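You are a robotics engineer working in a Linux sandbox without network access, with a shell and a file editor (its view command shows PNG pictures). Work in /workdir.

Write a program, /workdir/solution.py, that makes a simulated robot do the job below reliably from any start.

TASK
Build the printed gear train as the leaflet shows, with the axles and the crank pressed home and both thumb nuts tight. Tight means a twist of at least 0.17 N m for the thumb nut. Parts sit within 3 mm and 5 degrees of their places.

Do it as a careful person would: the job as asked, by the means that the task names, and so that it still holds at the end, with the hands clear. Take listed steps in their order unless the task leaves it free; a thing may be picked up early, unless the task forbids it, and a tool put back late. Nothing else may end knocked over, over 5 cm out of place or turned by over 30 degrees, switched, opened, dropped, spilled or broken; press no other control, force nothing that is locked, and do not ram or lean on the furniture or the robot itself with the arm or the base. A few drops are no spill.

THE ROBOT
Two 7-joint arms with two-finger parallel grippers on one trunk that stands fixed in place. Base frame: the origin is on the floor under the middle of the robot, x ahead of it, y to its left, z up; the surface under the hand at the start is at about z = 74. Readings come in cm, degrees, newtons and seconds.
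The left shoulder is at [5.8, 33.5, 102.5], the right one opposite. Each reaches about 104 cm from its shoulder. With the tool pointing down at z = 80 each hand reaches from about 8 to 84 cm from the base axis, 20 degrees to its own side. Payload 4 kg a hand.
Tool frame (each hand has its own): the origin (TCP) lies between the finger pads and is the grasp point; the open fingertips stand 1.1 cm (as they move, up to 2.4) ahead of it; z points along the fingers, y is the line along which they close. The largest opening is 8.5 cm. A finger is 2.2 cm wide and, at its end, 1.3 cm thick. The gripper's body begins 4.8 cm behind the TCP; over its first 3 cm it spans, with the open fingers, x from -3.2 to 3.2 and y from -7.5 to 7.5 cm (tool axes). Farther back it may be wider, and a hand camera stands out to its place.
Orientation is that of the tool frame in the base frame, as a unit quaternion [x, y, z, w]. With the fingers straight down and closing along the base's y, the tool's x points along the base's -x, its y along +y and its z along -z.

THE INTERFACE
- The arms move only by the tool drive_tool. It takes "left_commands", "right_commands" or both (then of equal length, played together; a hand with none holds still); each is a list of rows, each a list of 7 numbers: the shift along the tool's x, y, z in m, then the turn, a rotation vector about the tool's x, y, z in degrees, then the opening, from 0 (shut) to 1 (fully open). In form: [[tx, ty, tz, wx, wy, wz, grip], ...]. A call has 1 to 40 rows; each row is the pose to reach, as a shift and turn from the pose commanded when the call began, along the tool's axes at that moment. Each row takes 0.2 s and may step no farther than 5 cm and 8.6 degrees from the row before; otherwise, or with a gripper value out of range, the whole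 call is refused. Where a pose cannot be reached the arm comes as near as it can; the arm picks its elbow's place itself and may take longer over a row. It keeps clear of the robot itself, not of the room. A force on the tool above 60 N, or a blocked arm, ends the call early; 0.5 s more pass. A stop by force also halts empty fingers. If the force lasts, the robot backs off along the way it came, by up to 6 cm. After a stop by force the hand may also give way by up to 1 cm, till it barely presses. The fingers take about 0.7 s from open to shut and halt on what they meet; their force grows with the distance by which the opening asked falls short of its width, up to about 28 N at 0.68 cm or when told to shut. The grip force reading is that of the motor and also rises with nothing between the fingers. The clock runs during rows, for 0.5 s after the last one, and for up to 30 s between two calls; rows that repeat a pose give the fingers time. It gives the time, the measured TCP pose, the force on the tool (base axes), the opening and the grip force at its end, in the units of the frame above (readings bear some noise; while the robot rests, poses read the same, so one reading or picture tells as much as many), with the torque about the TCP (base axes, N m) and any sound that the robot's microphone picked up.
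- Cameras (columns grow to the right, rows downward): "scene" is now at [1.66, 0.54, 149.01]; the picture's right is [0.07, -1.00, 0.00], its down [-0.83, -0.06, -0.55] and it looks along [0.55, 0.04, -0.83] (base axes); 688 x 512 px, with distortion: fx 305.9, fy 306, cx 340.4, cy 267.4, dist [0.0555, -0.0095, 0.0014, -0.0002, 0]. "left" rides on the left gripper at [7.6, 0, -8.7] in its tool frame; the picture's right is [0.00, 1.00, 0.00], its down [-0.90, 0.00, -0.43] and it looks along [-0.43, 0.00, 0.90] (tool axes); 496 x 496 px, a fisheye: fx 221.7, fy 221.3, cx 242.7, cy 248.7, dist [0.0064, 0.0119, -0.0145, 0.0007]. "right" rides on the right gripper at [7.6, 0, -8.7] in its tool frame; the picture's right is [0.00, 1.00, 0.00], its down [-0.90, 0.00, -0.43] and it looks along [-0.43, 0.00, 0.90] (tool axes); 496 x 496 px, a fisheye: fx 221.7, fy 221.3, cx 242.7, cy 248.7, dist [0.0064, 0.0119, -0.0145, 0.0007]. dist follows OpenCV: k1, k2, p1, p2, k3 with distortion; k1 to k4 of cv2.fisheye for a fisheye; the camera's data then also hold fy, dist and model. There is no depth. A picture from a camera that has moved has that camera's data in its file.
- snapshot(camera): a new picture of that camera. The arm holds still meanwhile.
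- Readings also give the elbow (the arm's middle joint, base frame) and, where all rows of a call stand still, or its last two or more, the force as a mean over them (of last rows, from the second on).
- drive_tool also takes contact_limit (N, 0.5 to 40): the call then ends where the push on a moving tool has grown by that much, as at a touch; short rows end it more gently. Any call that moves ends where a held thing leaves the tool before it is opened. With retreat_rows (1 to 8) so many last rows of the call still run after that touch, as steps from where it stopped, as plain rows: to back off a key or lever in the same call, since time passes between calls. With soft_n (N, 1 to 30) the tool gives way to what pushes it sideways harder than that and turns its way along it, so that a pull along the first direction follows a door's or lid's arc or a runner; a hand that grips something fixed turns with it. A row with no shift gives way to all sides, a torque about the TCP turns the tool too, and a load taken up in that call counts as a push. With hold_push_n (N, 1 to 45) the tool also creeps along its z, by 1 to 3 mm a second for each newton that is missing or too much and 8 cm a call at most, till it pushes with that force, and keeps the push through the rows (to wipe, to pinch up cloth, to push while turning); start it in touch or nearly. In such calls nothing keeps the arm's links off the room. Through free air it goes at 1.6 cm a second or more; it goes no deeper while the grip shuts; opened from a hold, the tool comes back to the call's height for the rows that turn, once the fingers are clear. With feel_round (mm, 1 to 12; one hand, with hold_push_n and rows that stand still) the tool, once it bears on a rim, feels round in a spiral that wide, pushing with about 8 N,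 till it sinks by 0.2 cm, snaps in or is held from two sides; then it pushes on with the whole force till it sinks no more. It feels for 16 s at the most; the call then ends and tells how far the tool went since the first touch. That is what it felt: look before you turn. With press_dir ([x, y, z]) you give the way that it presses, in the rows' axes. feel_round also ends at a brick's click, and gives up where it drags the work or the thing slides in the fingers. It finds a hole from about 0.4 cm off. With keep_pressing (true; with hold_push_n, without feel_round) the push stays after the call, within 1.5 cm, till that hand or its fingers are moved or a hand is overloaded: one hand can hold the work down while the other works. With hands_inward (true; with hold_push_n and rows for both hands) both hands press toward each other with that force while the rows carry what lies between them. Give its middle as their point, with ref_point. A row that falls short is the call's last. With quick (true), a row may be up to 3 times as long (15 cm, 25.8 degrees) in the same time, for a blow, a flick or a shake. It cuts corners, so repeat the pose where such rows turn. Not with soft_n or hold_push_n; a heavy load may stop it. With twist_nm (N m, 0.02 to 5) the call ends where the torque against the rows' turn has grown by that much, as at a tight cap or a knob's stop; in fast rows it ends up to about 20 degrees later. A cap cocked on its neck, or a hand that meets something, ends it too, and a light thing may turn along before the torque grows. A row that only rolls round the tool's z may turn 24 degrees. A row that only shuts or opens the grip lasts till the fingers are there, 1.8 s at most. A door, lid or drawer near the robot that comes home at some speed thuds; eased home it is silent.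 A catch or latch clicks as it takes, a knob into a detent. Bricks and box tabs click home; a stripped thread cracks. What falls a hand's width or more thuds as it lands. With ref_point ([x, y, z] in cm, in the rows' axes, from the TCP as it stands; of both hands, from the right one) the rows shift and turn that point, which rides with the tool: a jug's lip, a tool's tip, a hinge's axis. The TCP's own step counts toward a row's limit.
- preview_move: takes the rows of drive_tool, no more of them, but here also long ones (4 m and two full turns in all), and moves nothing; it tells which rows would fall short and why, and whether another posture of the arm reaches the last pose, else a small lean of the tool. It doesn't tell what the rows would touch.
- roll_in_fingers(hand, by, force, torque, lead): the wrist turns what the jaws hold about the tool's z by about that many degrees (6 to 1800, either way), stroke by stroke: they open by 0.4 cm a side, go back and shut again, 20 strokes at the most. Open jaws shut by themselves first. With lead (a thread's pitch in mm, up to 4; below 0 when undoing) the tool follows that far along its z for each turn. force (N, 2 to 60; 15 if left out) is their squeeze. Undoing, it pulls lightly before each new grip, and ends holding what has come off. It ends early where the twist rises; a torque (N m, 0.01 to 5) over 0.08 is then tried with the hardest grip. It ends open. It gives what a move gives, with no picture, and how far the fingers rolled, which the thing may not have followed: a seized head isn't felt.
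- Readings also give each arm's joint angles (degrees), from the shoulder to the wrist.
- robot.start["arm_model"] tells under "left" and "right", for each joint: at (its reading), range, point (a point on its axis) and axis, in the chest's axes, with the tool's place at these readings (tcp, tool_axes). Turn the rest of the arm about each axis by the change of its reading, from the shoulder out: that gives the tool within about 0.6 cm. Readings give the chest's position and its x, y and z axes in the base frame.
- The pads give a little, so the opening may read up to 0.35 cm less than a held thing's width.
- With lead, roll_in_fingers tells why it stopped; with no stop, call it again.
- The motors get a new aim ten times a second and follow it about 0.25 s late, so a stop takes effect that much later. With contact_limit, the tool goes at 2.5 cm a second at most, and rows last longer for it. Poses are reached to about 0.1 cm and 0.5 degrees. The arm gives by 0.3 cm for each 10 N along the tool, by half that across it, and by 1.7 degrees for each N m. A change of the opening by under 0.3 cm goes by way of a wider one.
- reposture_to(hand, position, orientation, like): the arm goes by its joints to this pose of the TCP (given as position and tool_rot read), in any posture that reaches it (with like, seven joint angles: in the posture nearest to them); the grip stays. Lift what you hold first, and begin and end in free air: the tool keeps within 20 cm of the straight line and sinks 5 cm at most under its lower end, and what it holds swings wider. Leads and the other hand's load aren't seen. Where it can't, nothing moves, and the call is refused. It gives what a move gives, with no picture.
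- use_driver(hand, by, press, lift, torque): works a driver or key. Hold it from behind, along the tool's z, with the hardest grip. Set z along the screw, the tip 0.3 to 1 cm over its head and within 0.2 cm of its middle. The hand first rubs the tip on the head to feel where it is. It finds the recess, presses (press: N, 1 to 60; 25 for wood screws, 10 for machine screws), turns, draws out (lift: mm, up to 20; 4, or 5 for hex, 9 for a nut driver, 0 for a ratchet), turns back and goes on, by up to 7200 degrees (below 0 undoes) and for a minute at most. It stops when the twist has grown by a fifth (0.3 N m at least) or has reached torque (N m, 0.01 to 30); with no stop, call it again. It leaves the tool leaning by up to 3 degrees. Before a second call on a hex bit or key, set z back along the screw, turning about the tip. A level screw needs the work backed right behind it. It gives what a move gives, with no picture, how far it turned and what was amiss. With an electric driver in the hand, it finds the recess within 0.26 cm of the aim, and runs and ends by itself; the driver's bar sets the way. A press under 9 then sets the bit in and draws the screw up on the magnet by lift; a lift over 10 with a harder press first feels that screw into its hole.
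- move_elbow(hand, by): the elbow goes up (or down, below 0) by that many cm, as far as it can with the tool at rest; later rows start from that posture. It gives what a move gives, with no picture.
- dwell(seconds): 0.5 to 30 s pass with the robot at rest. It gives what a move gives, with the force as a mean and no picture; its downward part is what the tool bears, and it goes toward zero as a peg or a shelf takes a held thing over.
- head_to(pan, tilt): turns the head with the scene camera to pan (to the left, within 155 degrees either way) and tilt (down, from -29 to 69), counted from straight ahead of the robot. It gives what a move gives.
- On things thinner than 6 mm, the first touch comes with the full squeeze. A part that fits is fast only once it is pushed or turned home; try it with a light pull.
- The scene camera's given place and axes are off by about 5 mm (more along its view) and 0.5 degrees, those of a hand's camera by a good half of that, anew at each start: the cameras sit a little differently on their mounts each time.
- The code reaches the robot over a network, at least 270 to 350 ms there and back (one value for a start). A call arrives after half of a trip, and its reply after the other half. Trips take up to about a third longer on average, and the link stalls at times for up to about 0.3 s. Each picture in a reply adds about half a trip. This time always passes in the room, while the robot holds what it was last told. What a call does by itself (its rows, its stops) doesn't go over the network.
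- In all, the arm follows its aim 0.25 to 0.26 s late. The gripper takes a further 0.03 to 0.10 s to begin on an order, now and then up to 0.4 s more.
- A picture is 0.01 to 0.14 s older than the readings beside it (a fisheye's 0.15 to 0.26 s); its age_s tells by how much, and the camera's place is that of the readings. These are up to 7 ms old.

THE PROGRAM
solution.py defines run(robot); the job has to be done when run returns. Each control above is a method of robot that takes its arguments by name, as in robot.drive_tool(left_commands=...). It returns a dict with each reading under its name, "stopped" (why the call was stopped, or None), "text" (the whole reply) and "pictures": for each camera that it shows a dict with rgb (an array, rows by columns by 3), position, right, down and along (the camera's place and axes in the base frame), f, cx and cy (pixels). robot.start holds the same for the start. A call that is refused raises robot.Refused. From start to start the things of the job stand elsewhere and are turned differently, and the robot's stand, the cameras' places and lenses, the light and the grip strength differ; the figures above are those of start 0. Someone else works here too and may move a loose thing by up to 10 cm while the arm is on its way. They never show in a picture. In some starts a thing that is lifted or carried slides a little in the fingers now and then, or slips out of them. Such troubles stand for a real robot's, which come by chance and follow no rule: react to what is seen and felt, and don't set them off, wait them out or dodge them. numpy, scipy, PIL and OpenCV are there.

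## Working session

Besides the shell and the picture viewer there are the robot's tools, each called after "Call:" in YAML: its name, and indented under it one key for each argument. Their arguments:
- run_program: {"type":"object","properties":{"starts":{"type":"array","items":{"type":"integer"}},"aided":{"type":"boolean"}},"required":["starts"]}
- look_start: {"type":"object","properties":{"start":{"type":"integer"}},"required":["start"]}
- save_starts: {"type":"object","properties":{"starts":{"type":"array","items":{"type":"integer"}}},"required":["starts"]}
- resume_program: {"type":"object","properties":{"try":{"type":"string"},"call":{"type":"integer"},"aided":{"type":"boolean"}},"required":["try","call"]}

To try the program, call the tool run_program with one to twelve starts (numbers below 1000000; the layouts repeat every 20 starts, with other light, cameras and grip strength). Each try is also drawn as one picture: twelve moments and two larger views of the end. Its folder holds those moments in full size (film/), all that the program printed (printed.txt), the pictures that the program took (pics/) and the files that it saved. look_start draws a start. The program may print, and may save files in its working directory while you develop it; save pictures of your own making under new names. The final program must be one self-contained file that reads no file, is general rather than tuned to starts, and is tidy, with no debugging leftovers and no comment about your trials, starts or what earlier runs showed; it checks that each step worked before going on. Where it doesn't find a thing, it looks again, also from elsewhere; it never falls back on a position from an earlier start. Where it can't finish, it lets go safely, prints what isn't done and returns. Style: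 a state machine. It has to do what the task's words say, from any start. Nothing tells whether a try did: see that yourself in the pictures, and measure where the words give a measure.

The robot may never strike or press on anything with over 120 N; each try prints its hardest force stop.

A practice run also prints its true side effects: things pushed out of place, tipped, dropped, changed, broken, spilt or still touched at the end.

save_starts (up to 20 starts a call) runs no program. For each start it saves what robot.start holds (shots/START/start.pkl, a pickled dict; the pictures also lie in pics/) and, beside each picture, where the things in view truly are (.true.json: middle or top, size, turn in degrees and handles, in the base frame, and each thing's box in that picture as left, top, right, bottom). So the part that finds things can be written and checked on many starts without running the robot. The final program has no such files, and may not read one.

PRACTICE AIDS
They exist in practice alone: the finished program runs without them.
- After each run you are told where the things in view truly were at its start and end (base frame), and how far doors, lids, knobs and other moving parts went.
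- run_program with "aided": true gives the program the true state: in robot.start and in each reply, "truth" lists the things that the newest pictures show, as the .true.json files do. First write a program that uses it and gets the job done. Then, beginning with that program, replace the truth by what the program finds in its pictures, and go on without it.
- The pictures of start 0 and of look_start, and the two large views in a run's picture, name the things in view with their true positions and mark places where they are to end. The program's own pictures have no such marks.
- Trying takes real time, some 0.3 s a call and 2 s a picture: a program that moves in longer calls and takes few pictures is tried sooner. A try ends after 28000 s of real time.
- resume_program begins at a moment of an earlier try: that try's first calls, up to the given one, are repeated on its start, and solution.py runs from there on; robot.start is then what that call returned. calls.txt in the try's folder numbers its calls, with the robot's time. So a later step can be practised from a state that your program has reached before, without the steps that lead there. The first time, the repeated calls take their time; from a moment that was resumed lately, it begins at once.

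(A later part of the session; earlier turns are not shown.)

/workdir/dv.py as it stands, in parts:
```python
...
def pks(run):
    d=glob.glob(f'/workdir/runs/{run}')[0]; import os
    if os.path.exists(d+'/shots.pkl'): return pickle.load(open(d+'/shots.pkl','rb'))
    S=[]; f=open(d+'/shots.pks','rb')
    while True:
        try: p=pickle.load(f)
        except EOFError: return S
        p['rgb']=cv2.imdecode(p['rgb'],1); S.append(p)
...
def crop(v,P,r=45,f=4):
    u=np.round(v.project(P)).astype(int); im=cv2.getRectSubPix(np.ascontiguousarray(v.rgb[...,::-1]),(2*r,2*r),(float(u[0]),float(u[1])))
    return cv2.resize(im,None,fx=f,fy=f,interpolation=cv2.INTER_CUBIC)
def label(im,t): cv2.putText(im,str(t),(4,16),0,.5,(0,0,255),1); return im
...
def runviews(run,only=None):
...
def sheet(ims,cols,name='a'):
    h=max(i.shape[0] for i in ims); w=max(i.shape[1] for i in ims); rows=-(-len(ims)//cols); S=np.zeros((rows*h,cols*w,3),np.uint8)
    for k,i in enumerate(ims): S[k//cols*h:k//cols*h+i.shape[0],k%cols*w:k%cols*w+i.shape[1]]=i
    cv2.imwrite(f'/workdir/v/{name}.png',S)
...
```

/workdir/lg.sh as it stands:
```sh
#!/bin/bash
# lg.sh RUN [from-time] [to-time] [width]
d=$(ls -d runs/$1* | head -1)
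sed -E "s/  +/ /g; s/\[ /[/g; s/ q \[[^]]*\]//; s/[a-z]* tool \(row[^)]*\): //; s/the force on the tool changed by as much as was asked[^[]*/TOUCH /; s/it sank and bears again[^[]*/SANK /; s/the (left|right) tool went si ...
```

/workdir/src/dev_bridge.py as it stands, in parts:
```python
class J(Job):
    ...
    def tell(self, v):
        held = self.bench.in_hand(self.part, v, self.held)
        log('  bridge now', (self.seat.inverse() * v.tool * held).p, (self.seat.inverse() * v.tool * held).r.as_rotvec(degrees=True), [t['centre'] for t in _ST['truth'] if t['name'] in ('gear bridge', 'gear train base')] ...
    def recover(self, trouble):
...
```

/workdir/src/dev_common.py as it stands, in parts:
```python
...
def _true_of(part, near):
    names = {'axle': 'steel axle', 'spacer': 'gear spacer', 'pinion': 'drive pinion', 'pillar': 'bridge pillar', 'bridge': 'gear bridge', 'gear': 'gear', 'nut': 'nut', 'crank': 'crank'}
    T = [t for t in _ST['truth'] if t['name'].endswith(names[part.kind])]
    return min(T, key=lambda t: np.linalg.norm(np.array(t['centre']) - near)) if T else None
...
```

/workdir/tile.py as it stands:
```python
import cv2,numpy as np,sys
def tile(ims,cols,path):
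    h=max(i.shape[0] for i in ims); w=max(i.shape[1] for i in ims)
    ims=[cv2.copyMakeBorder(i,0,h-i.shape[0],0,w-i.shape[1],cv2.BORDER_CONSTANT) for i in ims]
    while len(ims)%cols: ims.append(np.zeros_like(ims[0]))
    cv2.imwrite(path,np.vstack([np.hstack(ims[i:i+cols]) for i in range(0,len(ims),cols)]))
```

Call:
run_program:
  starts: [60,61,62,63,64,65,66,67,68,69,70,71]
  aided: true

```text
start 60: the program ran to its end; ended at 2216 s after 814 calls; force stops 0; side effects: none; picture: runs/017_start60/film.png
truly, at the start (base frame, cm): gear train base middle [42.8, 4.7, 77.9], turned -90.0 degrees; bridge pillar middle [64.8, 26.0, 75.9], turned -136.0 degrees; bridge pillar middle [50.4, 19.0, 75.9], turned 145.0 degrees; drive pinion middle [46.1, 36.4, 77.0], turned -116.0 degrees; double gear middle [41.1, -18.1, 74.9], turned 62.0 degrees; double gear middle [47.3, 27.4, 74.9], turned 69.0 degrees; gear spacer middle [40.9, -25.9, 74.4], turned 161.0 degrees; double gear middle [57.2, -28.8, 74.9], turned 100.0 degrees; gear spacer middle [39.3, 25.4, 74.9], turned 86.0 degrees; output gear middle [56.8, 27.5, 74.5], turned 66.0 degrees; gear spacer middle [50.4, -19.4, 75.3], turned 162.0 degrees; gear bridge middle [64.1, 3.6, 75.9], turned -91.0 degrees; steel axle middle [59.1, 16.7, 77.4], turned 89.0 degrees; steel axle middle [59.1, 13.1, 77.4], turned 89.0 degrees; steel axle middle [59.0, 9.5, 77.4], turned 89.0 degrees; steel axle middle [59.0, 5.9, 77.4], turned 89.0 degrees
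truly, at the end (base frame, cm): gear train base middle [42.5, 4.6, 77.9], turned -91.0 degrees; bridge pillar middle [42.7, 16.6, 77.9], turned -137.0 degrees; bridge pillar middle [42.4, -7.4, 77.9], turned 144.0 degrees; drive pinion middle [42.7, 12.2, 79.0], turned -134.0 degrees; double gear middle [42.6, 8.4, 76.9], turned 57.0 degrees; double gear middle [42.6, 4.6, 77.8], turned 68.0 degrees; double gear middle [42.5, 0.9, 78.7], turned 99.0 degrees; output gear middle [42.4, -2.9, 79.2], turned 49.0 degrees; gear bridge middle [42.5, 4.6, 80.2], turned -91.0 degrees; steel axle middle [42.6, 8.4, 77.9], turned 89.0 degrees; steel axle middle [42.5, 4.6, 77.9], turned 89.0 degrees; steel axle middle [42.5, 0.9, 77.9], turned 90.0 degrees; steel axle middle [42.4, -2.9, 77.9], turned 89.0 degrees; thumb nut middle [42.7, 16.6, 81.2], turned 50.0 degrees; thumb nut middle [42.4, -7.4, 81.2], turned -97.0 degrees; hand crank middle [42.6, 10.9, 82.8], turned -92.0 degrees
1292s offer Setback: a part slipped out of the right hand.
1463s offer Setback: a part slipped out of the right hand.
1590s pick Setback: the fingers did not close on the crank.
1726s pick Setback: the fingers did not close on the crank.
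1865s pick Setback: the fingers did not close on the crank.
2004s pick Setback: the fingers did not close on the crank.
The gear train is built.

start 61: the program ran to its end; ended at 1469 s after 565 calls; force stops 0; side effects: none; picture: runs/017_start61/film.png
truly, at the start (base frame, cm): gear train base middle [35.3, 7.7, 77.9], turned -79.0 degrees; bridge pillar middle [54.9, -20.3, 75.9], turned 15.0 degrees; bridge pillar middle [32.2, -16.4, 75.9], turned -46.0 degrees; drive pinion middle [30.2, 32.9, 77.0], turned -113.0 degrees; double gear middle [32.2, -25.1, 74.9], turned 144.0 degrees; double gear middle [52.8, 41.1, 74.9], turned 177.0 degrees; gear spacer middle [44.7, -28.0, 74.4], turned 0.0 degrees; double gear middle [44.9, -20.1, 74.9], turned -96.0 degrees; gear spacer middle [36.2, 26.1, 74.9], turned -1.0 degrees; output gear middle [45.1, 30.5, 74.5], turned 108.0 degrees; gear spacer middle [68.4, -14.6, 75.3], turned -104.0 degrees; gear bridge middle [53.0, 5.8, 75.9], turned -94.0 degrees; steel axle middle [48.8, 19.1, 77.4], turned 86.0 degrees; steel axle middle [48.5, 15.5, 77.4], turned 86.0 degrees; steel axle middle [48.3, 11.9, 77.4], turned 86.0 degrees; steel axle middle [48.1, 8.3, 77.4], turned 86.0 degrees
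truly, at the end (base frame, cm): gear train base middle [35.3, 7.7, 77.9], turned -78.0 degrees; bridge pillar middle [37.7, -4.0, 77.9], turned 27.0 degrees; bridge pillar middle [32.9, 19.5, 77.9], turned -5.0 degrees; drive pinion middle [33.8, 15.1, 79.0], turned -171.0 degrees; double gear middle [34.5, 11.4, 76.9], turned 166.0 degrees; double gear middle [35.2, 7.7, 77.8], turned 175.0 degrees; double gear middle [36.0, 4.0, 78.7], turned -79.0 degrees; output gear middle [36.8, 0.4, 79.2], turned 120.0 degrees; gear bridge middle [35.3, 7.7, 80.2], turned -79.0 degrees; steel axle middle [33.8, 15.1, 77.9], turned 97.0 degrees; steel axle middle [34.5, 11.4, 77.9], turned 95.0 degrees; steel axle middle [35.3, 7.7, 77.9], turned 98.0 degrees; steel axle middle [36.0, 4.1, 77.9], turned 113.0 degrees; steel axle middle [36.8, 0.4, 77.9], turned 113.0 degrees; thumb nut middle [32.9, 19.5, 81.2], turned 149.0 degrees; thumb nut middle [37.7, -4.0, 81.2], turned -136.0 degrees
335s pick Setback: the fingers met something beside the purple spacer.
The gear train is built.

start 62: the program ran to its end; ended at 2162 s after 781 calls; force stops 0; side effects: st post tipped; st coupler tipped; st post was pushed out of place; st coupler was pushed out of place; picture: runs/017_start62/film.png
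truly, at the start (base frame, cm): gear train base middle [41.1, -8.4, 77.9], turned -90.0 degrees; bridge pillar middle [36.2, -25.1, 75.9], turned 172.0 degrees; bridge pillar middle [62.6, -25.0, 75.9], turned -162.0 degrees; drive pinion middle [33.4, -7.4, 77.0], turned 96.0 degrees; double gear middle [32.9, -43.6, 74.9], turned -169.0 degrees; double gear middle [57.1, 12.3, 74.9], turned -66.0 degrees; gear spacer middle [53.5, -36.2, 74.4], turned 178.0 degrees; double gear middle [44.8, -33.4, 74.9], turned 166.0 degrees; gear spacer middle [31.8, -14.8, 74.9], turned 83.0 degrees; output gear middle [68.3, 9.1, 74.5], turned -169.0 degrees; gear spacer middle [43.4, -44.0, 75.3], turned -112.0 degrees; gear bridge middle [58.9, -12.0, 75.9], turned -90.0 degrees; steel axle middle [53.8, 1.0, 77.4], turned 90.0 degrees; steel axle middle [53.8, -2.6, 77.4], turned 90.0 degrees; steel axle middle [53.8, -6.2, 77.4], turned 90.0 degrees; steel axle middle [53.8, -9.8, 77.4], turned 90.0 degrees
truly, at the end (base frame, cm): gear train base middle [41.0, -8.4, 77.9], turned -90.0 degrees; bridge pillar middle [41.0, -20.4, 77.9], turned 171.0 degrees; bridge pillar middle [41.1, 3.5, 77.9], turned -87.0 degrees; drive pinion middle [41.1, -0.9, 79.0], turned 101.0 degrees; double gear middle [41.1, -4.7, 76.9], turned -168.0 degrees; double gear middle [41.1, -8.4, 77.8], turned -69.0 degrees; double gear middle [41.0, -12.2, 78.7], turned -174.0 degrees; output gear middle [41.0, -16.0, 79.2], turned -174.0 degrees; gear bridge middle [41.0, -8.4, 80.2], turned -90.0 degrees; steel axle middle [41.1, -0.9, 77.9], turned 75.0 degrees; steel axle middle [41.0, -4.7, 77.9], turned 76.0 degrees; steel axle middle [41.0, -8.4, 77.9], turned 75.0 degrees; steel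 axle middle [41.0, -12.2, 77.9], turned 98.0 degrees; steel axle middle [41.0, -15.9, 77.9], turned 93.0 degrees; thumb nut middle [41.1, 3.6, 81.2], turned 138.0 degrees; thumb nut middle [41.0, -20.4, 81.2], turned -127.0 degrees
345s check Setback: the blue spacer is not on its seat.
369s inspect Setback: the blue spacer is not where it was taken to be.
493s inspect Setback: the blue spacer is not where it was taken to be.
684s pick Setback: the fingers did not close on the blue spacer.
1022s enter Setback: the yellow gear does not go in.
1058s check Setback: the yellow gear is not on its seat.
1502s lay_bridge Setback: the bridge does not go down over the axles.
The gear train is built.

start 63: the program ran to its end; ended at 1555 s after 569 calls; force stops 0; side effects: none; picture: runs/017_start63/film.png
truly, at the start (base frame, cm): gear train base middle [35.7, 9.0, 77.9], turned -89.0 degrees; bridge pillar middle [54.1, -14.6, 75.9], turned 173.0 degrees; bridge pillar middle [50.3, -11.3, 75.9], turned -137.0 degrees; drive pinion middle [44.2, 32.8, 77.0], turned 114.0 degrees; double gear middle [35.7, -17.0, 74.9], turned 51.0 degrees; double gear middle [33.6, 27.7, 74.9], turned 106.0 degrees; gear spacer middle [60.8, -20.4, 74.4], turned -76.0 degrees; double gear middle [34.1, -25.6, 74.9], turned 79.0 degrees; gear spacer middle [27.8, 13.5, 74.9], turned 1.0 degrees; output gear middle [41.9, 42.9, 74.5], turned -161.0 degrees; gear spacer middle [29.5, -14.3, 75.3], turned -98.0 degrees; gear bridge middle [54.4, 10.9, 75.9], turned -91.0 degrees; steel axle middle [49.5, 24.0, 77.4], turned 89.0 degrees; steel axle middle [49.4, 20.4, 77.4], turned 89.0 degrees; steel axle middle [49.4, 16.8, 77.4], turned 89.0 degrees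; steel axle middle [49.4, 13.2, 77.4], turned 89.0 degrees
truly, at the end (base frame, cm): gear train base middle [35.7, 9.1, 77.9], turned -89.0 degrees; bridge pillar middle [35.9, -2.9, 77.9], turned 141.0 degrees; bridge pillar middle [35.4, 21.1, 77.9], turned -135.0 degrees; drive pinion middle [35.5, 16.6, 79.0], turned 104.0 degrees; double gear middle [35.6, 12.8, 76.9], turned 31.0 degrees; double gear middle [35.7, 9.1, 77.8], turned 102.0 degrees; double gear middle [35.8, 5.3, 78.7], turned 87.0 degrees; output gear middle [35.8, 1.6, 79.2], turned -178.0 degrees; gear bridge middle [35.6, 9.1, 80.2], turned -89.0 degrees; steel axle middle [35.6, 12.8, 77.9], turned 91.0 degrees; steel axle middle [35.7, 9.1, 77.9], turned 91.0 degrees; steel axle middle [35.7, 5.3, 77.9], turned 93.0 degrees; steel axle middle [35.8, 1.6, 77.9], turned 98.0 degrees; thumb nut middle [35.4, 21.1, 81.2], turned 104.0 degrees; thumb nut middle [35.9, -2.9, 81.2], turned 59.0 degrees; hand crank middle [35.6, 15.3, 82.8], turned -85.0 degrees
698s offer Setback: a part slipped out of the right hand.
The gear train is built.

start 64: the program ran to its end; ended at 1435 s after 513 calls; force stops 0; side effects: none; picture: runs/017_start64/film.png
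truly, at the start (base frame, cm): gear train base middle [36.6, 18.9, 77.9], turned -83.0 degrees; bridge pillar middle [54.1, -10.4, 74.8], turned -178.0 degrees; bridge pillar middle [56.3, -20.5, 75.9], turned -111.0 degrees; drive pinion middle [51.2, 36.8, 77.0], turned -48.0 degrees; double gear middle [35.4, -11.0, 74.9], turned -142.0 degrees; double gear middle [52.8, 44.5, 74.9], turned -141.0 degrees; gear spacer middle [29.9, -0.3, 74.4], turned 4.0 degrees; double gear middle [45.7, -20.7, 74.9], turned -91.0 degrees; gear spacer middle [60.9, 26.0, 74.9], turned 66.0 degrees; output gear middle [34.9, 41.2, 74.5], turned -24.0 degrees; gear spacer middle [37.9, -2.6, 75.3], turned -167.0 degrees; gear bridge middle [54.5, 8.7, 75.9], turned -90.0 degrees; steel axle middle [49.3, 21.7, 77.4], turned 90.0 degrees; steel axle middle [49.3, 18.1, 77.4], turned 90.0 degrees; steel axle middle [49.4, 14.5, 77.4], turned 90.0 degrees; steel axle middle [49.4, 10.9, 77.4], turned 90.0 degrees
truly, at the end (base frame, cm): gear train base middle [36.5, 18.8, 77.9], turned -83.0 degrees; bridge pillar middle [35.1, 30.8, 77.9], turned -150.0 degrees; bridge pillar middle [37.8, 6.9, 77.9], turned -106.0 degrees; drive pinion middle [35.7, 26.3, 79.0], turned -59.0 degrees; double gear middle [36.1, 22.6, 76.9], turned -95.0 degrees; double gear middle [36.5, 18.9, 77.8], turned -149.0 degrees; double gear middle [36.9, 15.1, 78.7], turned -87.0 degrees; output gear middle [37.3, 11.4, 79.2], turned -28.0 degrees; gear bridge middle [36.5, 18.9, 80.2], turned -84.0 degrees; steel axle middle [36.1, 22.6, 77.9], turned 97.0 degrees; steel axle middle [36.5, 18.8, 77.9], turned 97.0 degrees; steel axle middle [36.9, 15.1, 77.9], turned 97.0 degrees; steel axle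 middle [37.3, 11.4, 77.9], turned 134.0 degrees; thumb nut middle [35.1, 30.8, 81.2], turned 157.0 degrees; thumb nut middle [37.9, 6.9, 81.2], turned -148.0 degrees; hand crank middle [35.8, 25.0, 82.8], turned -83.0 degrees
The gear train is built.

start 65: the program ran to its end; ended at 900 s after 331 calls; force stops 0; side effects: none; picture: runs/017_start65/film.png
truly, at the start (base frame, cm): gear train base middle [43.1, 5.9, 77.9], turned -98.0 degrees; bridge pillar middle [61.2, -19.4, 75.9], turned 176.0 degrees; bridge pillar middle [31.8, 5.3, 75.9], turned -109.0 degrees; drive pinion middle [64.1, 16.8, 77.0], turned 137.0 degrees; double gear middle [35.8, 24.9, 74.9], turned -176.0 degrees; double gear middle [51.0, 35.0, 74.9], turned -140.0 degrees; gear spacer middle [32.9, -11.6, 74.4], turned 57.0 degrees; double gear middle [53.8, -17.2, 74.9], turned -132.0 degrees; gear spacer middle [34.2, 32.1, 74.9], turned -141.0 degrees; output gear middle [59.6, 31.2, 74.5], turned -83.0 degrees; gear spacer middle [38.1, -17.4, 75.3], turned 2.0 degrees; gear bridge middle [58.9, 8.0, 75.9], turned -90.0 degrees; steel axle middle [53.8, 21.0, 77.4], turned 90.0 degrees; steel axle middle [53.8, 17.4, 77.4], turned 90.0 degrees; steel axle middle [53.8, 13.8, 77.4], turned 90.0 degrees; steel axle middle [53.8, 10.2, 77.4], turned 90.0 degrees
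truly, at the end (base frame, cm): gear train base middle [43.1, 5.9, 77.9], turned -98.0 degrees; bridge pillar middle [61.2, -19.4, 75.9], turned 176.0 degrees; bridge pillar middle [31.8, 5.3, 75.9], turned -109.0 degrees; drive pinion middle [64.1, 16.8, 77.0], turned 137.0 degrees; double gear middle [35.8, 24.9, 74.9], turned -176.0 degrees; double gear middle [51.0, 35.0, 74.9], turned -140.0 degrees; gear spacer middle [32.9, -11.6, 74.4], turned 57.0 degrees; double gear middle [53.8, -17.2, 74.9], turned -132.0 degrees; gear spacer middle [34.2, 32.1, 74.9], turned -141.0 degrees; output gear middle [59.6, 31.2, 74.5], turned -83.0 degrees; gear spacer middle [38.1, -17.4, 75.3], turned 2.0 degrees; gear bridge middle [58.0, 7.5, 75.9], turned -90.0 degrees; steel axle middle [44.2, 13.3, 77.9], turned 82.0 degrees; steel axle middle [43.6, 9.6, 77.9], turned 82.0 degrees; steel axle middle [43.1, 5.9, 77.9], turned 82.0 degrees; steel axle middle [42.6, 2.2, 77.9], turned 82.0 degrees
264s offer Setback: a part slipped out of the left hand.
372s find_axle Setback: axle 5 is not where it was.
475s find_axle Setback: axle 5 is not where it was.
582s find_axle Setback: axle 5 is not where it was.
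688s find_axle Setback: axle 5 is not where it was.
788s find_axle Setback: axle 5 is not where it was.
896s find_axle Setback: axle 5 is not where it was.
Not done: axle 5, green spacer, blue spacer, purple spacer, pinion, yellow gear, green gear, blue gear, output gear, pillar 1, pillar 2, bridge, thumb nut 1, thumb nut 2, crank

start 66: the program ran to its end; ended at 2237 s after 900 calls; force stops 0; side effects: st post tipped; st coupler tipped; st coupler was pushed out of place; st post was pushed out of place; picture: runs/017_start66/film.png
truly, at the start (base frame, cm): gear train base middle [53.5, -11.9, 77.9], turned -96.0 degrees; bridge pillar middle [45.2, -14.0, 75.9], turned 72.0 degrees; bridge pillar middle [75.3, -4.4, 75.9], turned -130.0 degrees; drive pinion middle [43.3, -8.2, 77.0], turned 107.0 degrees; double gear middle [45.8, -34.3, 74.9], turned 162.0 degrees; double gear middle [47.7, 20.9, 74.9], turned 29.0 degrees; gear spacer middle [61.1, -35.8, 74.4], turned -61.0 degrees; double gear middle [48.9, -42.6, 74.9], turned 73.0 degrees; gear spacer middle [58.9, 6.2, 74.9], turned 124.0 degrees; output gear middle [63.3, 25.6, 74.5], turned -87.0 degrees; gear spacer middle [41.5, -46.8, 75.3], turned 157.0 degrees; gear bridge middle [69.8, -7.9, 75.9], turned -92.0 degrees; steel axle middle [65.0, 5.2, 77.4], turned 88.0 degrees; steel axle middle [64.9, 1.6, 77.4], turned 88.0 degrees; steel axle middle [64.8, -2.0, 77.4], turned 88.0 degrees; steel axle middle [64.7, -5.6, 77.4], turned 88.0 degrees
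truly, at the end (base frame, cm): gear train base middle [53.4, -12.1, 77.9], turned -97.0 degrees; bridge pillar middle [45.2, -14.0, 75.9], turned 72.0 degrees; bridge pillar middle [75.3, -4.4, 75.9], turned -130.0 degrees; drive pinion middle [54.3, -4.6, 79.0], turned 106.0 degrees; double gear middle [53.9, -8.2, 78.1], turned -99.0 degrees; double gear middle [47.7, 20.9, 74.9], turned 29.0 degrees; gear spacer middle [53.4, -12.1, 76.4], turned -57.0 degrees; double gear middle [48.9, -42.6, 74.9], turned 73.0 degrees; gear spacer middle [53.0, -15.8, 76.9], turned 163.0 degrees; output gear middle [63.3, 25.6, 74.5], turned -87.0 degrees; gear spacer middle [52.5, -19.5, 77.3], turned 166.0 degrees; gear bridge middle [69.8, -8.0, 75.9], turned -92.0 degrees; steel axle middle [53.9, -8.2, 77.9], turned 73.0 degrees; steel axle middle [53.4, -12.1, 78.0], turned 85.0 degrees; steel axle middle [53.0, -15.8, 78.0], turned 91.0 degrees; steel axle middle [52.5, -19.5, 77.9], turned 82.0 degrees
326s check Setback: the blue spacer is not on its seat.
348s inspect Setback: the blue spacer is not where it was taken to be.
478s inspect Setback: the blue spacer is not where it was taken to be.
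546s choose Setback: the blue spacer is nowhere to be seen.
753s pick Setback: the fingers did not close on the blue spacer.
1152s check Setback: the yellow gear is not on its seat.
1234s check Setback: the yellow gear is not on its seat.
1313s check Setback: the yellow gear is not on its seat.
1382s enter Setback: the yellow gear does not go in.
1418s check Setback: the yellow gear is not on its seat.
1502s check Setback: the yellow gear is not on its seat.
1576s check Setback: the yellow gear is not on its seat.
1649s check Setback: the yellow gear is not on its seat.
1744s check Setback: the yellow gear is not on its seat.
1816s check Setback: the yellow gear is not on its seat.
1895s check Setback: the yellow gear is not on its seat.
1986s check Setback: the yellow gear is not on its seat.
2066s check Setback: the yellow gear is not on its seat.
2134s check Setback: the yellow gear is not on its seat.
2233s check Setback: the yellow gear is not on its seat.
Not done: yellow gear, green gear, blue gear, output gear, pillar 1, pillar 2, bridge, thumb nut 1, thumb nut 2, crank

start 67: the program ran to its end; ended at 1764 s after 659 calls; force stops 0; side effects: none; picture: runs/017_start67/film.png
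truly, at the start (base frame, cm): gear train base middle [47.6, 1.3, 77.9], turned -83.0 degrees; bridge pillar middle [37.2, 1.9, 75.9], turned -24.0 degrees; bridge pillar middle [38.9, -9.3, 75.9], turned -114.0 degrees; drive pinion middle [58.2, 21.2, 77.0], turned 90.0 degrees; double gear middle [43.1, -20.0, 74.9], turned -37.0 degrees; double gear middle [42.3, 34.4, 74.9], turned -41.0 degrees; gear spacer middle [71.5, -31.7, 74.4], turned -26.0 degrees; double gear middle [54.5, -25.4, 74.9], turned -167.0 degrees; gear spacer middle [47.8, 18.1, 74.9], turned -107.0 degrees; output gear middle [43.9, 25.3, 74.5], turned 154.0 degrees; gear spacer middle [37.0, -5.4, 75.3], turned 177.0 degrees; gear bridge middle [63.4, -3.0, 75.9], turned -90.0 degrees; steel axle middle [58.2, 10.0, 77.4], turned 90.0 degrees; steel axle middle [58.3, 6.4, 77.4], turned 90.0 degrees; steel axle middle [58.3, 2.8, 77.4], turned 90.0 degrees; steel axle middle [58.3, -0.8, 77.4], turned 90.0 degrees
truly, at the end (base frame, cm): gear train base middle [47.5, 1.3, 77.9], turned -83.0 degrees; bridge pillar middle [46.0, 13.2, 77.9], turned -2.0 degrees; bridge pillar middle [48.9, -10.6, 77.9], turned -122.0 degrees; drive pinion middle [46.6, 8.7, 79.0], turned 92.0 degrees; double gear middle [47.1, 5.0, 76.9], turned -26.0 degrees; double gear middle [47.5, 1.3, 77.8], turned -39.0 degrees; double gear middle [48.0, -2.4, 78.7], turned -159.0 degrees; output gear middle [48.4, -6.1, 79.2], turned 170.0 degrees; gear spacer middle [48.4, -6.2, 77.3], turned 169.0 degrees; gear bridge middle [47.5, 1.3, 80.2], turned -83.0 degrees; steel axle middle [46.6, 8.7, 77.9], turned 97.0 degrees; steel axle middle [47.0, 5.0, 77.9], turned 97.0 degrees; steel axle middle [47.5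, 1.3, 77.9], turned 113.0 degrees; steel axle middle [48.0, -2.4, 77.9], turned 82.0 degrees; steel axle middle [48.4, -6.1, 77.9], turned 21.0 degrees; thumb nut middle [46.0, 13.2, 81.2], turned 149.0 degrees
255s find_standing Setback: the green spacer cannot be looked at.
308s find Setback: no hand reaches the green spacer.
688s find_standing Setback: the green gear has moved.
The gear train is built.

start 68: the program ran to its end; ended at 1513 s after 563 calls; force stops 0; side effects: none; picture: runs/017_start68/film.png
truly, at the start (base frame, cm): gear train base middle [46.1, -3.7, 77.9], turned -91.0 degrees; bridge pillar middle [69.5, 8.2, 75.9], turned -13.0 degrees; bridge pillar middle [36.5, 3.9, 75.9], turned 89.0 degrees; drive pinion middle [59.7, 19.9, 77.0], turned 31.0 degrees; double gear middle [62.9, -28.7, 74.9], turned -6.0 degrees; double gear middle [49.2, 18.8, 74.9], turned -146.0 degrees; gear spacer middle [70.2, -4.0, 74.4], turned -47.0 degrees; double gear middle [47.2, -32.9, 74.9], turned 29.0 degrees; gear spacer middle [72.2, 15.2, 74.9], turned -84.0 degrees; output gear middle [55.2, 27.6, 74.5], turned -179.0 degrees; gear spacer middle [43.6, -22.0, 75.3], turned 2.0 degrees; gear bridge middle [63.9, -7.0, 75.9], turned -90.0 degrees; steel axle middle [58.8, 6.0, 77.4], turned 90.0 degrees; steel axle middle [58.8, 2.4, 77.4], turned 90.0 degrees; steel axle middle [58.8, -1.2, 77.4], turned 90.0 degrees; steel axle middle [58.8, -4.8, 77.4], turned 90.0 degrees
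truly, at the end (base frame, cm): gear train base middle [46.0, -3.7, 77.9], turned -91.0 degrees; bridge pillar middle [46.2, 8.4, 77.9], turned -14.0 degrees; bridge pillar middle [45.8, -15.7, 77.9], turned 74.0 degrees; drive pinion middle [46.1, 3.8, 79.0], turned 32.0 degrees; double gear middle [46.1, 0.1, 76.9], turned -7.0 degrees; double gear middle [46.0, -3.6, 77.8], turned -150.0 degrees; double gear middle [46.0, -7.4, 78.7], turned 48.0 degrees; output gear middle [45.9, -11.2, 79.2], turned 180.0 degrees; gear bridge middle [46.0, -3.7, 80.2], turned -91.0 degrees; steel axle middle [46.1, 0.1, 77.9], turned 90.0 degrees; steel axle middle [46.0, -3.7, 77.9], turned 92.0 degrees; steel axle middle [46.0, -7.4, 77.9], turned 89.0 degrees; steel axle middle [45.9, -11.2, 77.9], turned 89.0 degrees; thumb nut middle [46.2, 8.3, 81.2], turned 78.0 degrees; thumb nut middle [45.9, -15.7, 81.2], turned -126.0 degrees; hand crank middle [46.1, 2.5, 82.8], turned -91.0 degrees
514s check Setback: the green gear is not on its seat.
550s pick Setback: the fingers did not close on the green gear.
The gear train is built.

start 69: the program ran to its end; ended at 1472 s after 517 calls; force stops 0; side effects: none; picture: runs/017_start69/film.png
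truly, at the start (base frame, cm): gear train base middle [36.9, -1.4, 77.9], turned -91.0 degrees; bridge pillar middle [66.0, -9.5, 75.9], turned 26.0 degrees; bridge pillar middle [60.7, -28.2, 75.9], turned -94.0 degrees; drive pinion middle [36.3, 24.5, 77.0], turned -124.0 degrees; double gear middle [37.9, -25.8, 74.9], turned -59.0 degrees; double gear middle [39.1, 32.7, 74.9], turned 122.0 degrees; gear spacer middle [43.7, -34.0, 74.4], turned -58.0 degrees; double gear middle [50.3, -24.7, 74.9], turned -171.0 degrees; gear spacer middle [36.0, 17.5, 74.9], turned -168.0 degrees; output gear middle [57.7, 29.1, 74.5], turned -68.0 degrees; gear spacer middle [48.3, -34.2, 75.3], turned 125.0 degrees; gear bridge middle [59.2, -1.5, 75.9], turned -89.0 degrees; steel axle middle [53.9, 11.5, 77.4], turned 91.0 degrees; steel axle middle [54.0, 7.9, 77.4], turned 91.0 degrees; steel axle middle [54.0, 4.3, 77.4], turned 91.0 degrees; steel axle middle [54.1, 0.7, 77.4], turned 91.0 degrees
truly, at the end (base frame, cm): gear train base middle [36.7, -1.5, 77.9], turned -91.0 degrees; bridge pillar middle [37.1, 10.5, 77.9], turned 9.0 degrees; bridge pillar middle [36.4, -13.5, 77.9], turned -100.0 degrees; drive pinion middle [36.9, 6.0, 79.0], turned -123.0 degrees; double gear middle [36.8, 2.3, 76.9], turned -58.0 degrees; double gear middle [36.7, -1.5, 77.8], turned 107.0 degrees; double gear middle [36.6, -5.2, 78.7], turned -171.0 degrees; output gear middle [36.5, -9.0, 79.2], turned -69.0 degrees; gear spacer middle [36.5, -9.0, 77.3], turned 138.0 degrees; gear bridge middle [36.7, -1.4, 80.2], turned -92.0 degrees; steel axle middle [36.7, -1.5, 77.9], turned 91.0 degrees; thumb nut middle [37.0, 10.5, 81.2], turned 148.0 degrees; thumb nut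 middle [36.4, -13.5, 81.2], turned -17.0 degrees; hand crank middle [36.9, 4.8, 82.8], turned -92.0 degrees; filter housing middle [47.5, 49.9, 75.9], turned -90.0 degrees; filter lid middle [47.5, 42.0, 74.7], turned 90.0 degrees
The gear train is built.

start 70: the program ran to its end; ended at 1426 s after 500 calls; force stops 0; side effects: none; picture: runs/017_start70/film.png
truly, at the start (base frame, cm): gear train base middle [30.1, 4.3, 77.9], turned -95.0 degrees; bridge pillar middle [29.0, -17.6, 75.9], turned 24.0 degrees; bridge pillar middle [38.2, 5.7, 75.9], turned -171.0 degrees; drive pinion middle [30.7, 22.6, 77.0], turned 156.0 degrees; double gear middle [47.0, -27.0, 74.9], turned 95.0 degrees; double gear middle [26.4, 30.1, 74.9], turned -12.0 degrees; gear spacer middle [26.1, -21.7, 74.4], turned 78.0 degrees; double gear middle [33.6, -27.6, 74.9], turned -46.0 degrees; gear spacer middle [56.3, 5.9, 74.9], turned -65.0 degrees; output gear middle [37.7, 30.6, 74.5], turned -74.0 degrees; gear spacer middle [34.2, -13.7, 75.3], turned -76.0 degrees; gear bridge middle [50.3, 4.0, 75.9], turned -94.0 degrees; steel axle middle [46.2, 17.4, 77.4], turned 86.0 degrees; steel axle middle [45.9, 13.8, 77.4], turned 86.0 degrees; steel axle middle [45.7, 10.2, 77.4], turned 86.0 degrees; steel axle middle [45.4, 6.6, 77.4], turned 86.0 degrees
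truly, at the end (base frame, cm): gear train base middle [29.9, 4.3, 77.9], turned -96.0 degrees; bridge pillar middle [28.6, -7.7, 77.9], turned 3.0 degrees; bridge pillar middle [31.1, 16.2, 77.9], turned -162.0 degrees; drive pinion middle [30.7, 11.7, 79.0], turned 152.0 degrees; double gear middle [30.3, 8.0, 76.9], turned 87.0 degrees; double gear middle [29.9, 4.3, 77.8], turned -99.0 degrees; double gear middle [29.5, 0.5, 78.7], turned -57.0 degrees; output gear middle [29.1, -3.2, 79.2], turned -79.0 degrees; gear bridge middle [29.9, 4.2, 80.2], turned -96.0 degrees; steel axle middle [30.3, 8.0, 77.9], turned 80.0 degrees; steel axle middle [29.9, 4.3, 77.9], turned 95.0 degrees; steel axle middle [29.5, 0.5, 77.9], turned 96.0 degrees; steel axle middle [29.1, -3.2, 77.9], turned 95.0 degrees; thumb nut middle [31.1, 16.2, 81.2], turned -95.0 degrees; thumb nut middle [28.7, -7.7, 81.2], turned 136.0 degrees; hand crank middle [30.5, 10.4, 82.8], turned -95.0 degrees
The gear train is built.

start 71: the program ran to its end; ended at 1070 s after 418 calls; force stops 0; side effects: none; picture: runs/017_start71/film.png
truly, at the start (base frame, cm): gear train base middle [36.0, -7.0, 77.9], turned -90.0 degrees; bridge pillar middle [46.5, -27.2, 75.9], turned 84.0 degrees; bridge pillar middle [43.0, -25.0, 75.9], turned -111.0 degrees; drive pinion middle [59.3, 16.5, 77.0], turned -161.0 degrees; double gear middle [33.9, -27.5, 74.9], turned 104.0 degrees; double gear middle [33.0, 15.6, 74.9], turned -61.0 degrees; gear spacer middle [54.3, -39.9, 74.4], turned 47.0 degrees; double gear middle [30.2, -36.1, 74.9], turned -170.0 degrees; gear spacer middle [28.9, 4.1, 74.9], turned -111.0 degrees; output gear middle [39.8, 28.1, 74.5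], turned -2.0 degrees; gear spacer middle [43.3, -14.2, 75.3], turned -146.0 degrees; gear bridge middle [53.9, -7.0, 75.9], turned -90.0 degrees; steel axle middle [48.8, 6.0, 77.4], turned 90.0 degrees; steel axle middle [48.8, 2.4, 77.4], turned 90.0 degrees; steel axle middle [48.8, -1.2, 77.4], turned 90.0 degrees; steel axle middle [48.8, -4.8, 77.4], turned 90.0 degrees
truly, at the end (base frame, cm): gear train base middle [36.0, -7.0, 77.9], turned -90.0 degrees; bridge pillar middle [46.5, -27.2, 75.9], turned 84.0 degrees; bridge pillar middle [43.0, -25.0, 75.9], turned -111.0 degrees; drive pinion middle [59.3, 16.5, 77.0], turned -161.0 degrees; double gear middle [33.9, -27.5, 74.9], turned 104.0 degrees; double gear middle [33.0, 15.6, 74.9], turned -61.0 degrees; gear spacer middle [36.0, -6.9, 76.4], turned 62.0 degrees; double gear middle [30.2, -36.1, 74.9], turned -170.0 degrees; gear spacer middle [35.9, -10.8, 76.9], turned 159.0 degrees; output gear middle [39.8, 28.1, 74.5], turned -2.0 degrees; gear spacer middle [43.3, -14.2, 75.3], turned -146.0 degrees; gear bridge middle [53.9, -7.0, 75.9], turned -90.0 degrees; steel axle middle [36.0, 0.5, 77.9], turned 104.0 degrees; steel axle middle [36.0, -3.3, 77.9], turned 77.0 degrees; steel axle middle [35.9, -6.9, 77.9], turned 123.0 degrees; steel axle middle [35.9, -10.8, 77.9], turned 80.0 degrees
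321s inspect Setback: the green spacer is not where it was taken to be.
488s check Setback: the blue spacer is not on its seat.
505s inspect Setback: the blue spacer is not where it was taken to be.
617s inspect Setback: the blue spacer is not where it was taken to be.
728s inspect Setback: the blue spacer is not where it was taken to be.
839s inspect Setback: the blue spacer is not where it was taken to be.
950s inspect Setback: the blue spacer is not where it was taken to be.
1063s inspect Setback: the blue spacer is not where it was taken to be.
Not done: blue spacer, purple spacer, pinion, yellow gear, green gear, blue gear, output gear, pillar 1, pillar 2, bridge, thumb nut 1, thumb nut 2, crank
```

```bash
cd /workdir && for s in 60 61 63 64 68 69; do echo "--- $s"; grep -E "TW|roll_in.*rose" runs/017_start$s/log.txt | sed -E "s/  +/ /g; s/\{.*rose to the torque asked for//; s/'gear train base'/B/; s/'gear bridge'/G/; s/TW ramp//; s/ False//" | cut -c8-140 | awk '/truth|grip|roll/{print; next}{printf "%s:%s ", $1, $NF} END{print ""}'; done
```

```text
--- 60
l roll_in_fingers  ['fingers rolled: 700.0', 'strokes: 7']
TW truth [(B, [42.8, 4.7, 77.9], -90.0), (G, [42.8, 4.8, 80.2], -90.0)]
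TW grip 2.0 2.35 7.7 [-0.03 -0.03 -0.1 -0.01]
TW grip 1.8 2.35 13.1 [-0.1 0.01 0.02 -0.01]
TW grip 0 2.35 22.4 [-0.04 0. -0.08 -0.05] [-0.03 0.02 -0.02 0.05]
-1.46:0.0 -2.92:-0.04 -4.3:-0.0 -6.16:0.03 -7.22:0.07 -8.76:0.05 -10.39:0.12 -11.77:0.07 TW truth [(B, [42.8, 4.7, 77.9], -90.0), (G, [42.7, 4.8, 80.2], -90.0)]
r roll_in_fingers  ['fingers rolled: 48.0', 'strokes: 2']
TW truth [(B, [42.5, 4.6, 77.9], -91.0), (G, [42.5, 4.6, 80.2], -91.0)]
TW grip 0 2.43 22.4 [-0.04 -0.02 0.07 0.1 ] [0.1 0.03 0.08 0.04]
-1.54:0.09 -3.32:0.08 -4.54:-0.0 -6.08:0.03 -7.54:-0.01 -9.33:-0.02 TW truth [(B, [42.5, 4.6, 77.9], -91.0), (G, [42.5, 4.6, 80.2], -91.0)]

--- 61
l roll_in_fingers  ['fingers rolled: 2.0', 'strokes: 2']
TW truth [(B, [35.3, 7.7, 77.9], -78.0), (G, [35.3, 7.7, 80.2], -78.0)]
TW grip 2.0 2.37 15.5 [ 0.05 0.02 0. -0.07]
TW grip 1.8 2.37 25.9 [-0.03 0.06 -0.06 0.03]
TW grip 0 2.37 26.2 [-0.05 -0.03 -0.07 -0.07] [-0.05 0.06 -0.04 0.03]
-1.63:0.05 -3.01:0.01 -4.39:-0.02 -5.85:-0.03 -7.4:0.02 -8.77:-0.04 -10.39:-0.01 -12.17:0.07 TW truth [(B, [35.3, 7.8, 77.9], -78.0), (G, [35.3, 7.7, 80.2], -79.0)]
r roll_in_fingers  ['fingers rolled: 29.0', 'strokes: 2']
TW truth [(B, [35.3, 7.7, 77.9], -78.0), (G, [35.3, 7.7, 80.2], -78.0)]
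TW grip 0 2.38 26.6 [-0.04 0.18 0.01 0. ] [ 0.01 -0.03 0.16 0.08]
-1.14:0.13 -2.69:0.07 -4.15:0.07 -5.45:0.05 -7.23:0.08 -8.53:0.13 TW truth [(B, [35.3, 7.7, 77.9], -78.0), (G, [35.3, 7.7, 80.2], -79.0)]

--- 63
l roll_in_fingers  ['fingers rolled: 1.0', 'strokes: 2']
TW truth [(B, [35.7, 9.1, 77.9], -89.0), (G, [35.7, 9.1, 80.2], -89.0)]
TW grip 2.0 2.38 16.7 [ 0.03 0. -0.02 0.03]
TW grip 1.8 2.38 25.7 [-0.02 0.03 0.01 0.03]
TW grip 0 2.38 41.5 [ 0.06 0.1 -0.01 0.06] [-0.03 0.08 0. 0.07]
-1.3:0.07 -2.76:0.09 -4.46:0.17 -5.92:0.12 -7.54:0.13 -8.84:0.16 -10.47:0.14 -12.01:0.11 TW truth [(B, [35.7, 9.1, 77.9], -89.0), (G, [35.7, 9.1, 80.2], -89.0)]
r roll_in_fingers  ['fingers rolled: 1.0', 'strokes: 2']
TW truth [(B, [35.7, 9.1, 77.9], -89.0), (G, [35.6, 9.1, 80.2], -89.0)]
TW grip 0 2.41 43.1 [ 0.04 -0.01 -0.01 0.17] [ 0.04 -0.03 0.01 0.07]
-1.3:0.12 -2.92:0.06 -4.21:0.08 -5.59:0.21 -7.13:0.07 -8.84:0.16 TW truth [(B, [35.7, 9.1, 77.9], -89.0), (G, [35.6, 9.1, 80.2], -89.0)]

--- 64
l roll_in_fingers  ['fingers rolled: 2.0', 'strokes: 2']
TW truth [(B, [36.6, 18.9, 77.9], -83.0), (G, [36.5, 18.9, 80.2], -83.0)]
TW grip 2.0 2.4 17.1 [ 0.03 0.01 -0.01 -0.01]
TW grip 1.8 2.4 24.4 [0. 0. 0.03 0.02]
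TW grip 0 2.4 41.0 [0. 0.02 0.04 0.06] [-0.04 0.04 -0.01 -0.01]
-1.38:0.12 -2.76:0.11 -4.38:0.12 -5.84:0.06 -7.13:0.09 -8.75:0.1 -10.3:0.08 -11.59:0.08 TW truth [(B, [36.6, 18.9, 77.9], -83.0), (G, [36.5, 18.9, 80.2], -83.0)]
l roll_in_fingers  ['fingers rolled: 18.0', 'strokes: 2']
TW truth [(B, [36.5, 18.9, 77.9], -83.0), (G, [36.5, 18.9, 80.2], -84.0)]
TW grip 0 2.42 42.7 [ 0.02 -0.05 -0.12 -0.07] [ 0.14 0.11 -0.15 -0.11]
-1.54:0.04 -2.92:-0.01 -4.22:-0.0 -5.84:0.08 -7.3:0.15 -8.75:0.06 TW truth [(B, [36.5, 18.8, 77.9], -83.0), (G, [36.5, 18.9, 80.2], -84.0)]

--- 68
l roll_in_fingers  ['fingers rolled: 11.0', 'strokes: 2']
TW truth [(B, [46.1, -3.7, 77.9], -91.0), (G, [46.0, -3.7, 80.2], -91.0)]
TW grip 2.0 2.41 19.3 [0.01 0.02 0.04 0. ]
TW grip 1.8 2.41 31.4 [ 0.06 0.03 -0.01 0.05]
TW grip 0 2.41 40.3 [0.04 0.04 0.02 0.03] [0.1 0.01 0.12 0.06]
-1.46:0.11 -2.92:0.12 -4.46:0.16 -6.0:0.06 -7.7:0.13 -8.84:0.1 -10.47:0.1 -11.85:0.08 TW truth [(B, [46.0, -3.7, 77.9], -91.0), (G, [46.0, -3.7, 80.2], -91.0)]
r roll_in_fingers  ['fingers rolled: 11.0', 'strokes: 2']
TW truth [(B, [46.0, -3.7, 77.9], -91.0), (G, [46.0, -3.7, 80.2], -91.0)]
TW grip 0 2.37 40.7 [-0.1 -0.05 0.1 0.05] [-0.03 0.07 -0.02 0. ]
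-1.05:0.14 -2.59:0.04 -4.38:0.14 -5.51:0.05 -7.05:0.12 -8.68:0.08 TW truth [(B, [46.0, -3.7, 77.9], -91.0), (G, [46.0, -3.7, 80.2], -91.0)]

--- 69
l roll_in_fingers  ['fingers rolled: 11.0', 'strokes: 2']
TW truth [(B, [36.8, -1.4, 77.9], -91.0), (G, [36.8, -1.4, 80.2], -91.0)]
TW grip 2.0 2.37 9.3 [0.06 0.01 0. 0.03]
TW grip 1.8 2.37 15.0 [0.01 0.07 0.04 0.05]
TW grip 0 2.37 19.2 [0.05 0.07 0.02 0.05] [-0.01 0. -0.03 0.04]
-1.46:0.06 -3.0:0.09 -4.38:0.08 -6.0:0.06 -7.46:0.08 -8.84:0.04 -10.47:0.07 -11.78:0.05 TW truth [(B, [36.8, -1.4, 77.9], -91.0), (G, [36.8, -1.4, 80.2], -91.0)]
r roll_in_fingers  ['fingers rolled: 484.0', 'strokes: 6']
TW truth [(B, [36.7, -1.5, 77.9], -91.0), (G, [36.7, -1.4, 80.2], -92.0)]
TW grip 0 2.37 20.0 [ 0.1 0.11 -0.12 -0.08] [-0.06 0.01 -0.02 -0.08]
-1.3:-0.04 -2.84:0.06 -4.29:0.07 -6.0:0.06 -7.46:0.07 -8.84:0.1 TW truth [(B, [36.7, -1.5, 77.9], -91.0), (G, [36.7, -1.4, 80.2], -92.0)]
```

```bash
cd /workdir && cat > t17.py <<'E'
from dv import *
ims=[]
for s in (63,64,68,69):
    run=f'017_start{s}'; S=pks(run); idx=[i for i,p in enumerate(S) if p['tag'].startswith('tighten')]
    for v in runviews(run,idx):
        if v: ims.append(label(crop(v,v.tool([0,0,2.0]),40,4),f'{s} {v.i} {v.tool.yaw:.0f}'))
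sheet(ims,4)
E
python3 t17.py; ./lg.sh 017_start63 0 9999 230 | grep -A22 "== enter thumb nut 1" | grep -v snap
```

```text
 945.3 == enter thumb nut 1
 947.8 l 16 {cl: 2.5} [35.52 20.88 84.66] F [0.5 0.1 0.3] M [0.04 -0.01 -0.02] w 2.41 stopped in row 8 (left hand): TOUCH 
 951.7 l 4 {push: 5, feel: 4} [35.51 20.98 83.95] F [-0.5 -0.1 0.9] M [0.01 0.01 0. ] w 2.36 stopped in row 4 (left hand): SANK ['[-0.02, 0.09, -0.67]']
 951.7 GAP enter thumb nut 1 0.56
 951.7 == screw thumb nut 1
1010.6 l roll_in_fingers {'by': 720, 'torque': 0.25, 'lead': 1.0} [35.47 21.02 83.96] F [-0.1 0.2 0.6] M [-0.01 0. 0.02] w 3.56 ['fingers rolled: 720.0', 'strokes: 6']
1012.0 l 2 [35.47 21.02 83.96] F [-0.6 1.2 0.8] M [0. 0.01 0.01] w 3.56 
1013.2 l 2 {cl: 4} [35.51 20.92 83.61] F [0.5 0.4 0.3] M [0.02 -0.01 0.02] w 3.56 
1071.0 l roll_in_fingers {'by': 720, 'torque': 0.25, 'lead': 1.0} [35.45 21.09 83.38] F [-0.4 -0.5 -0.8] M [0. 0.05 0. ] w 3.56 ['fingers rolled: 720.0', 'strokes: 6']
1072.2 l 2 [35.51 21.05 83.38] F [-0.6 -1.1 0. ] M [0.03 -0.02 0. ] w 3.56 
1073.4 l 2 {cl: 4} [35.59 20.93 83.65] F [0.1 -0.3 0.2] M [0.02 -0.01 0.01] w 3.56 
1131.5 l roll_in_fingers {'by': 720, 'torque': 0.25, 'lead': 1.0} [35.36 21.01 83.5 ] F [-0.5 0.2 0.4] M [0.01 0. -0.03] w 3.56 ['fingers rolled: 720.0', 'strokes: 6']
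1132.8 l 2 [35.36 21.01 83.5 ] F [0. -1. 0.] M [0. -0.01 -0.05] w 3.56 
1134.0 l 2 {cl: 4} [35.56 20.9 83.69] F [-0.1 0.2 1.3] M [-0.01 -0.01 0.01] w 3.56 
1145.9 l roll_in_fingers {'by': 720, 'torque': 0.25, 'lead': 1.0} [35.37 20.89 83.68] F [0.5 0. -0.2] M [0. -0.02 -0.04] w 3.56 the twist at the wrist rose to the torque asked for ['fingers rolled: 1.0', 'strokes: 2']
1147.1 l 2 [35.38 20.9 83.65] F [-0.2 -0.6 -0.4] M [0. -0.03 0.01] w 3.56 
1147.1 == tighten thumb nut 1
1147.1 TW truth [('gear train base', [35.7, 9.1, 77.9], -89.0), ('gear bridge', [35.7, 9.1, 80.2], -89.0)]
1149.8 l 2 [35.4 20.9 83.67] F [-0.4 0. 0. ] M [-0.01 0. 0. ] w 2.38 
1150.9 l 1 [35.4 20.9 83.67] F [0. -0.2 -0.1] M [0.04 -0.03 0.03] w 2.38 
1151.9 l 1 [35.4 20.9 83.67] F [-0.9 0.6 0. ] M [0. -0.01 0. ] w 2.38 
1152.9 l 1 [35.4 20.9 83.67] F [0.5 -0.3 -0.4] M [0.04 0.03 -0.02] w 2.38 
```

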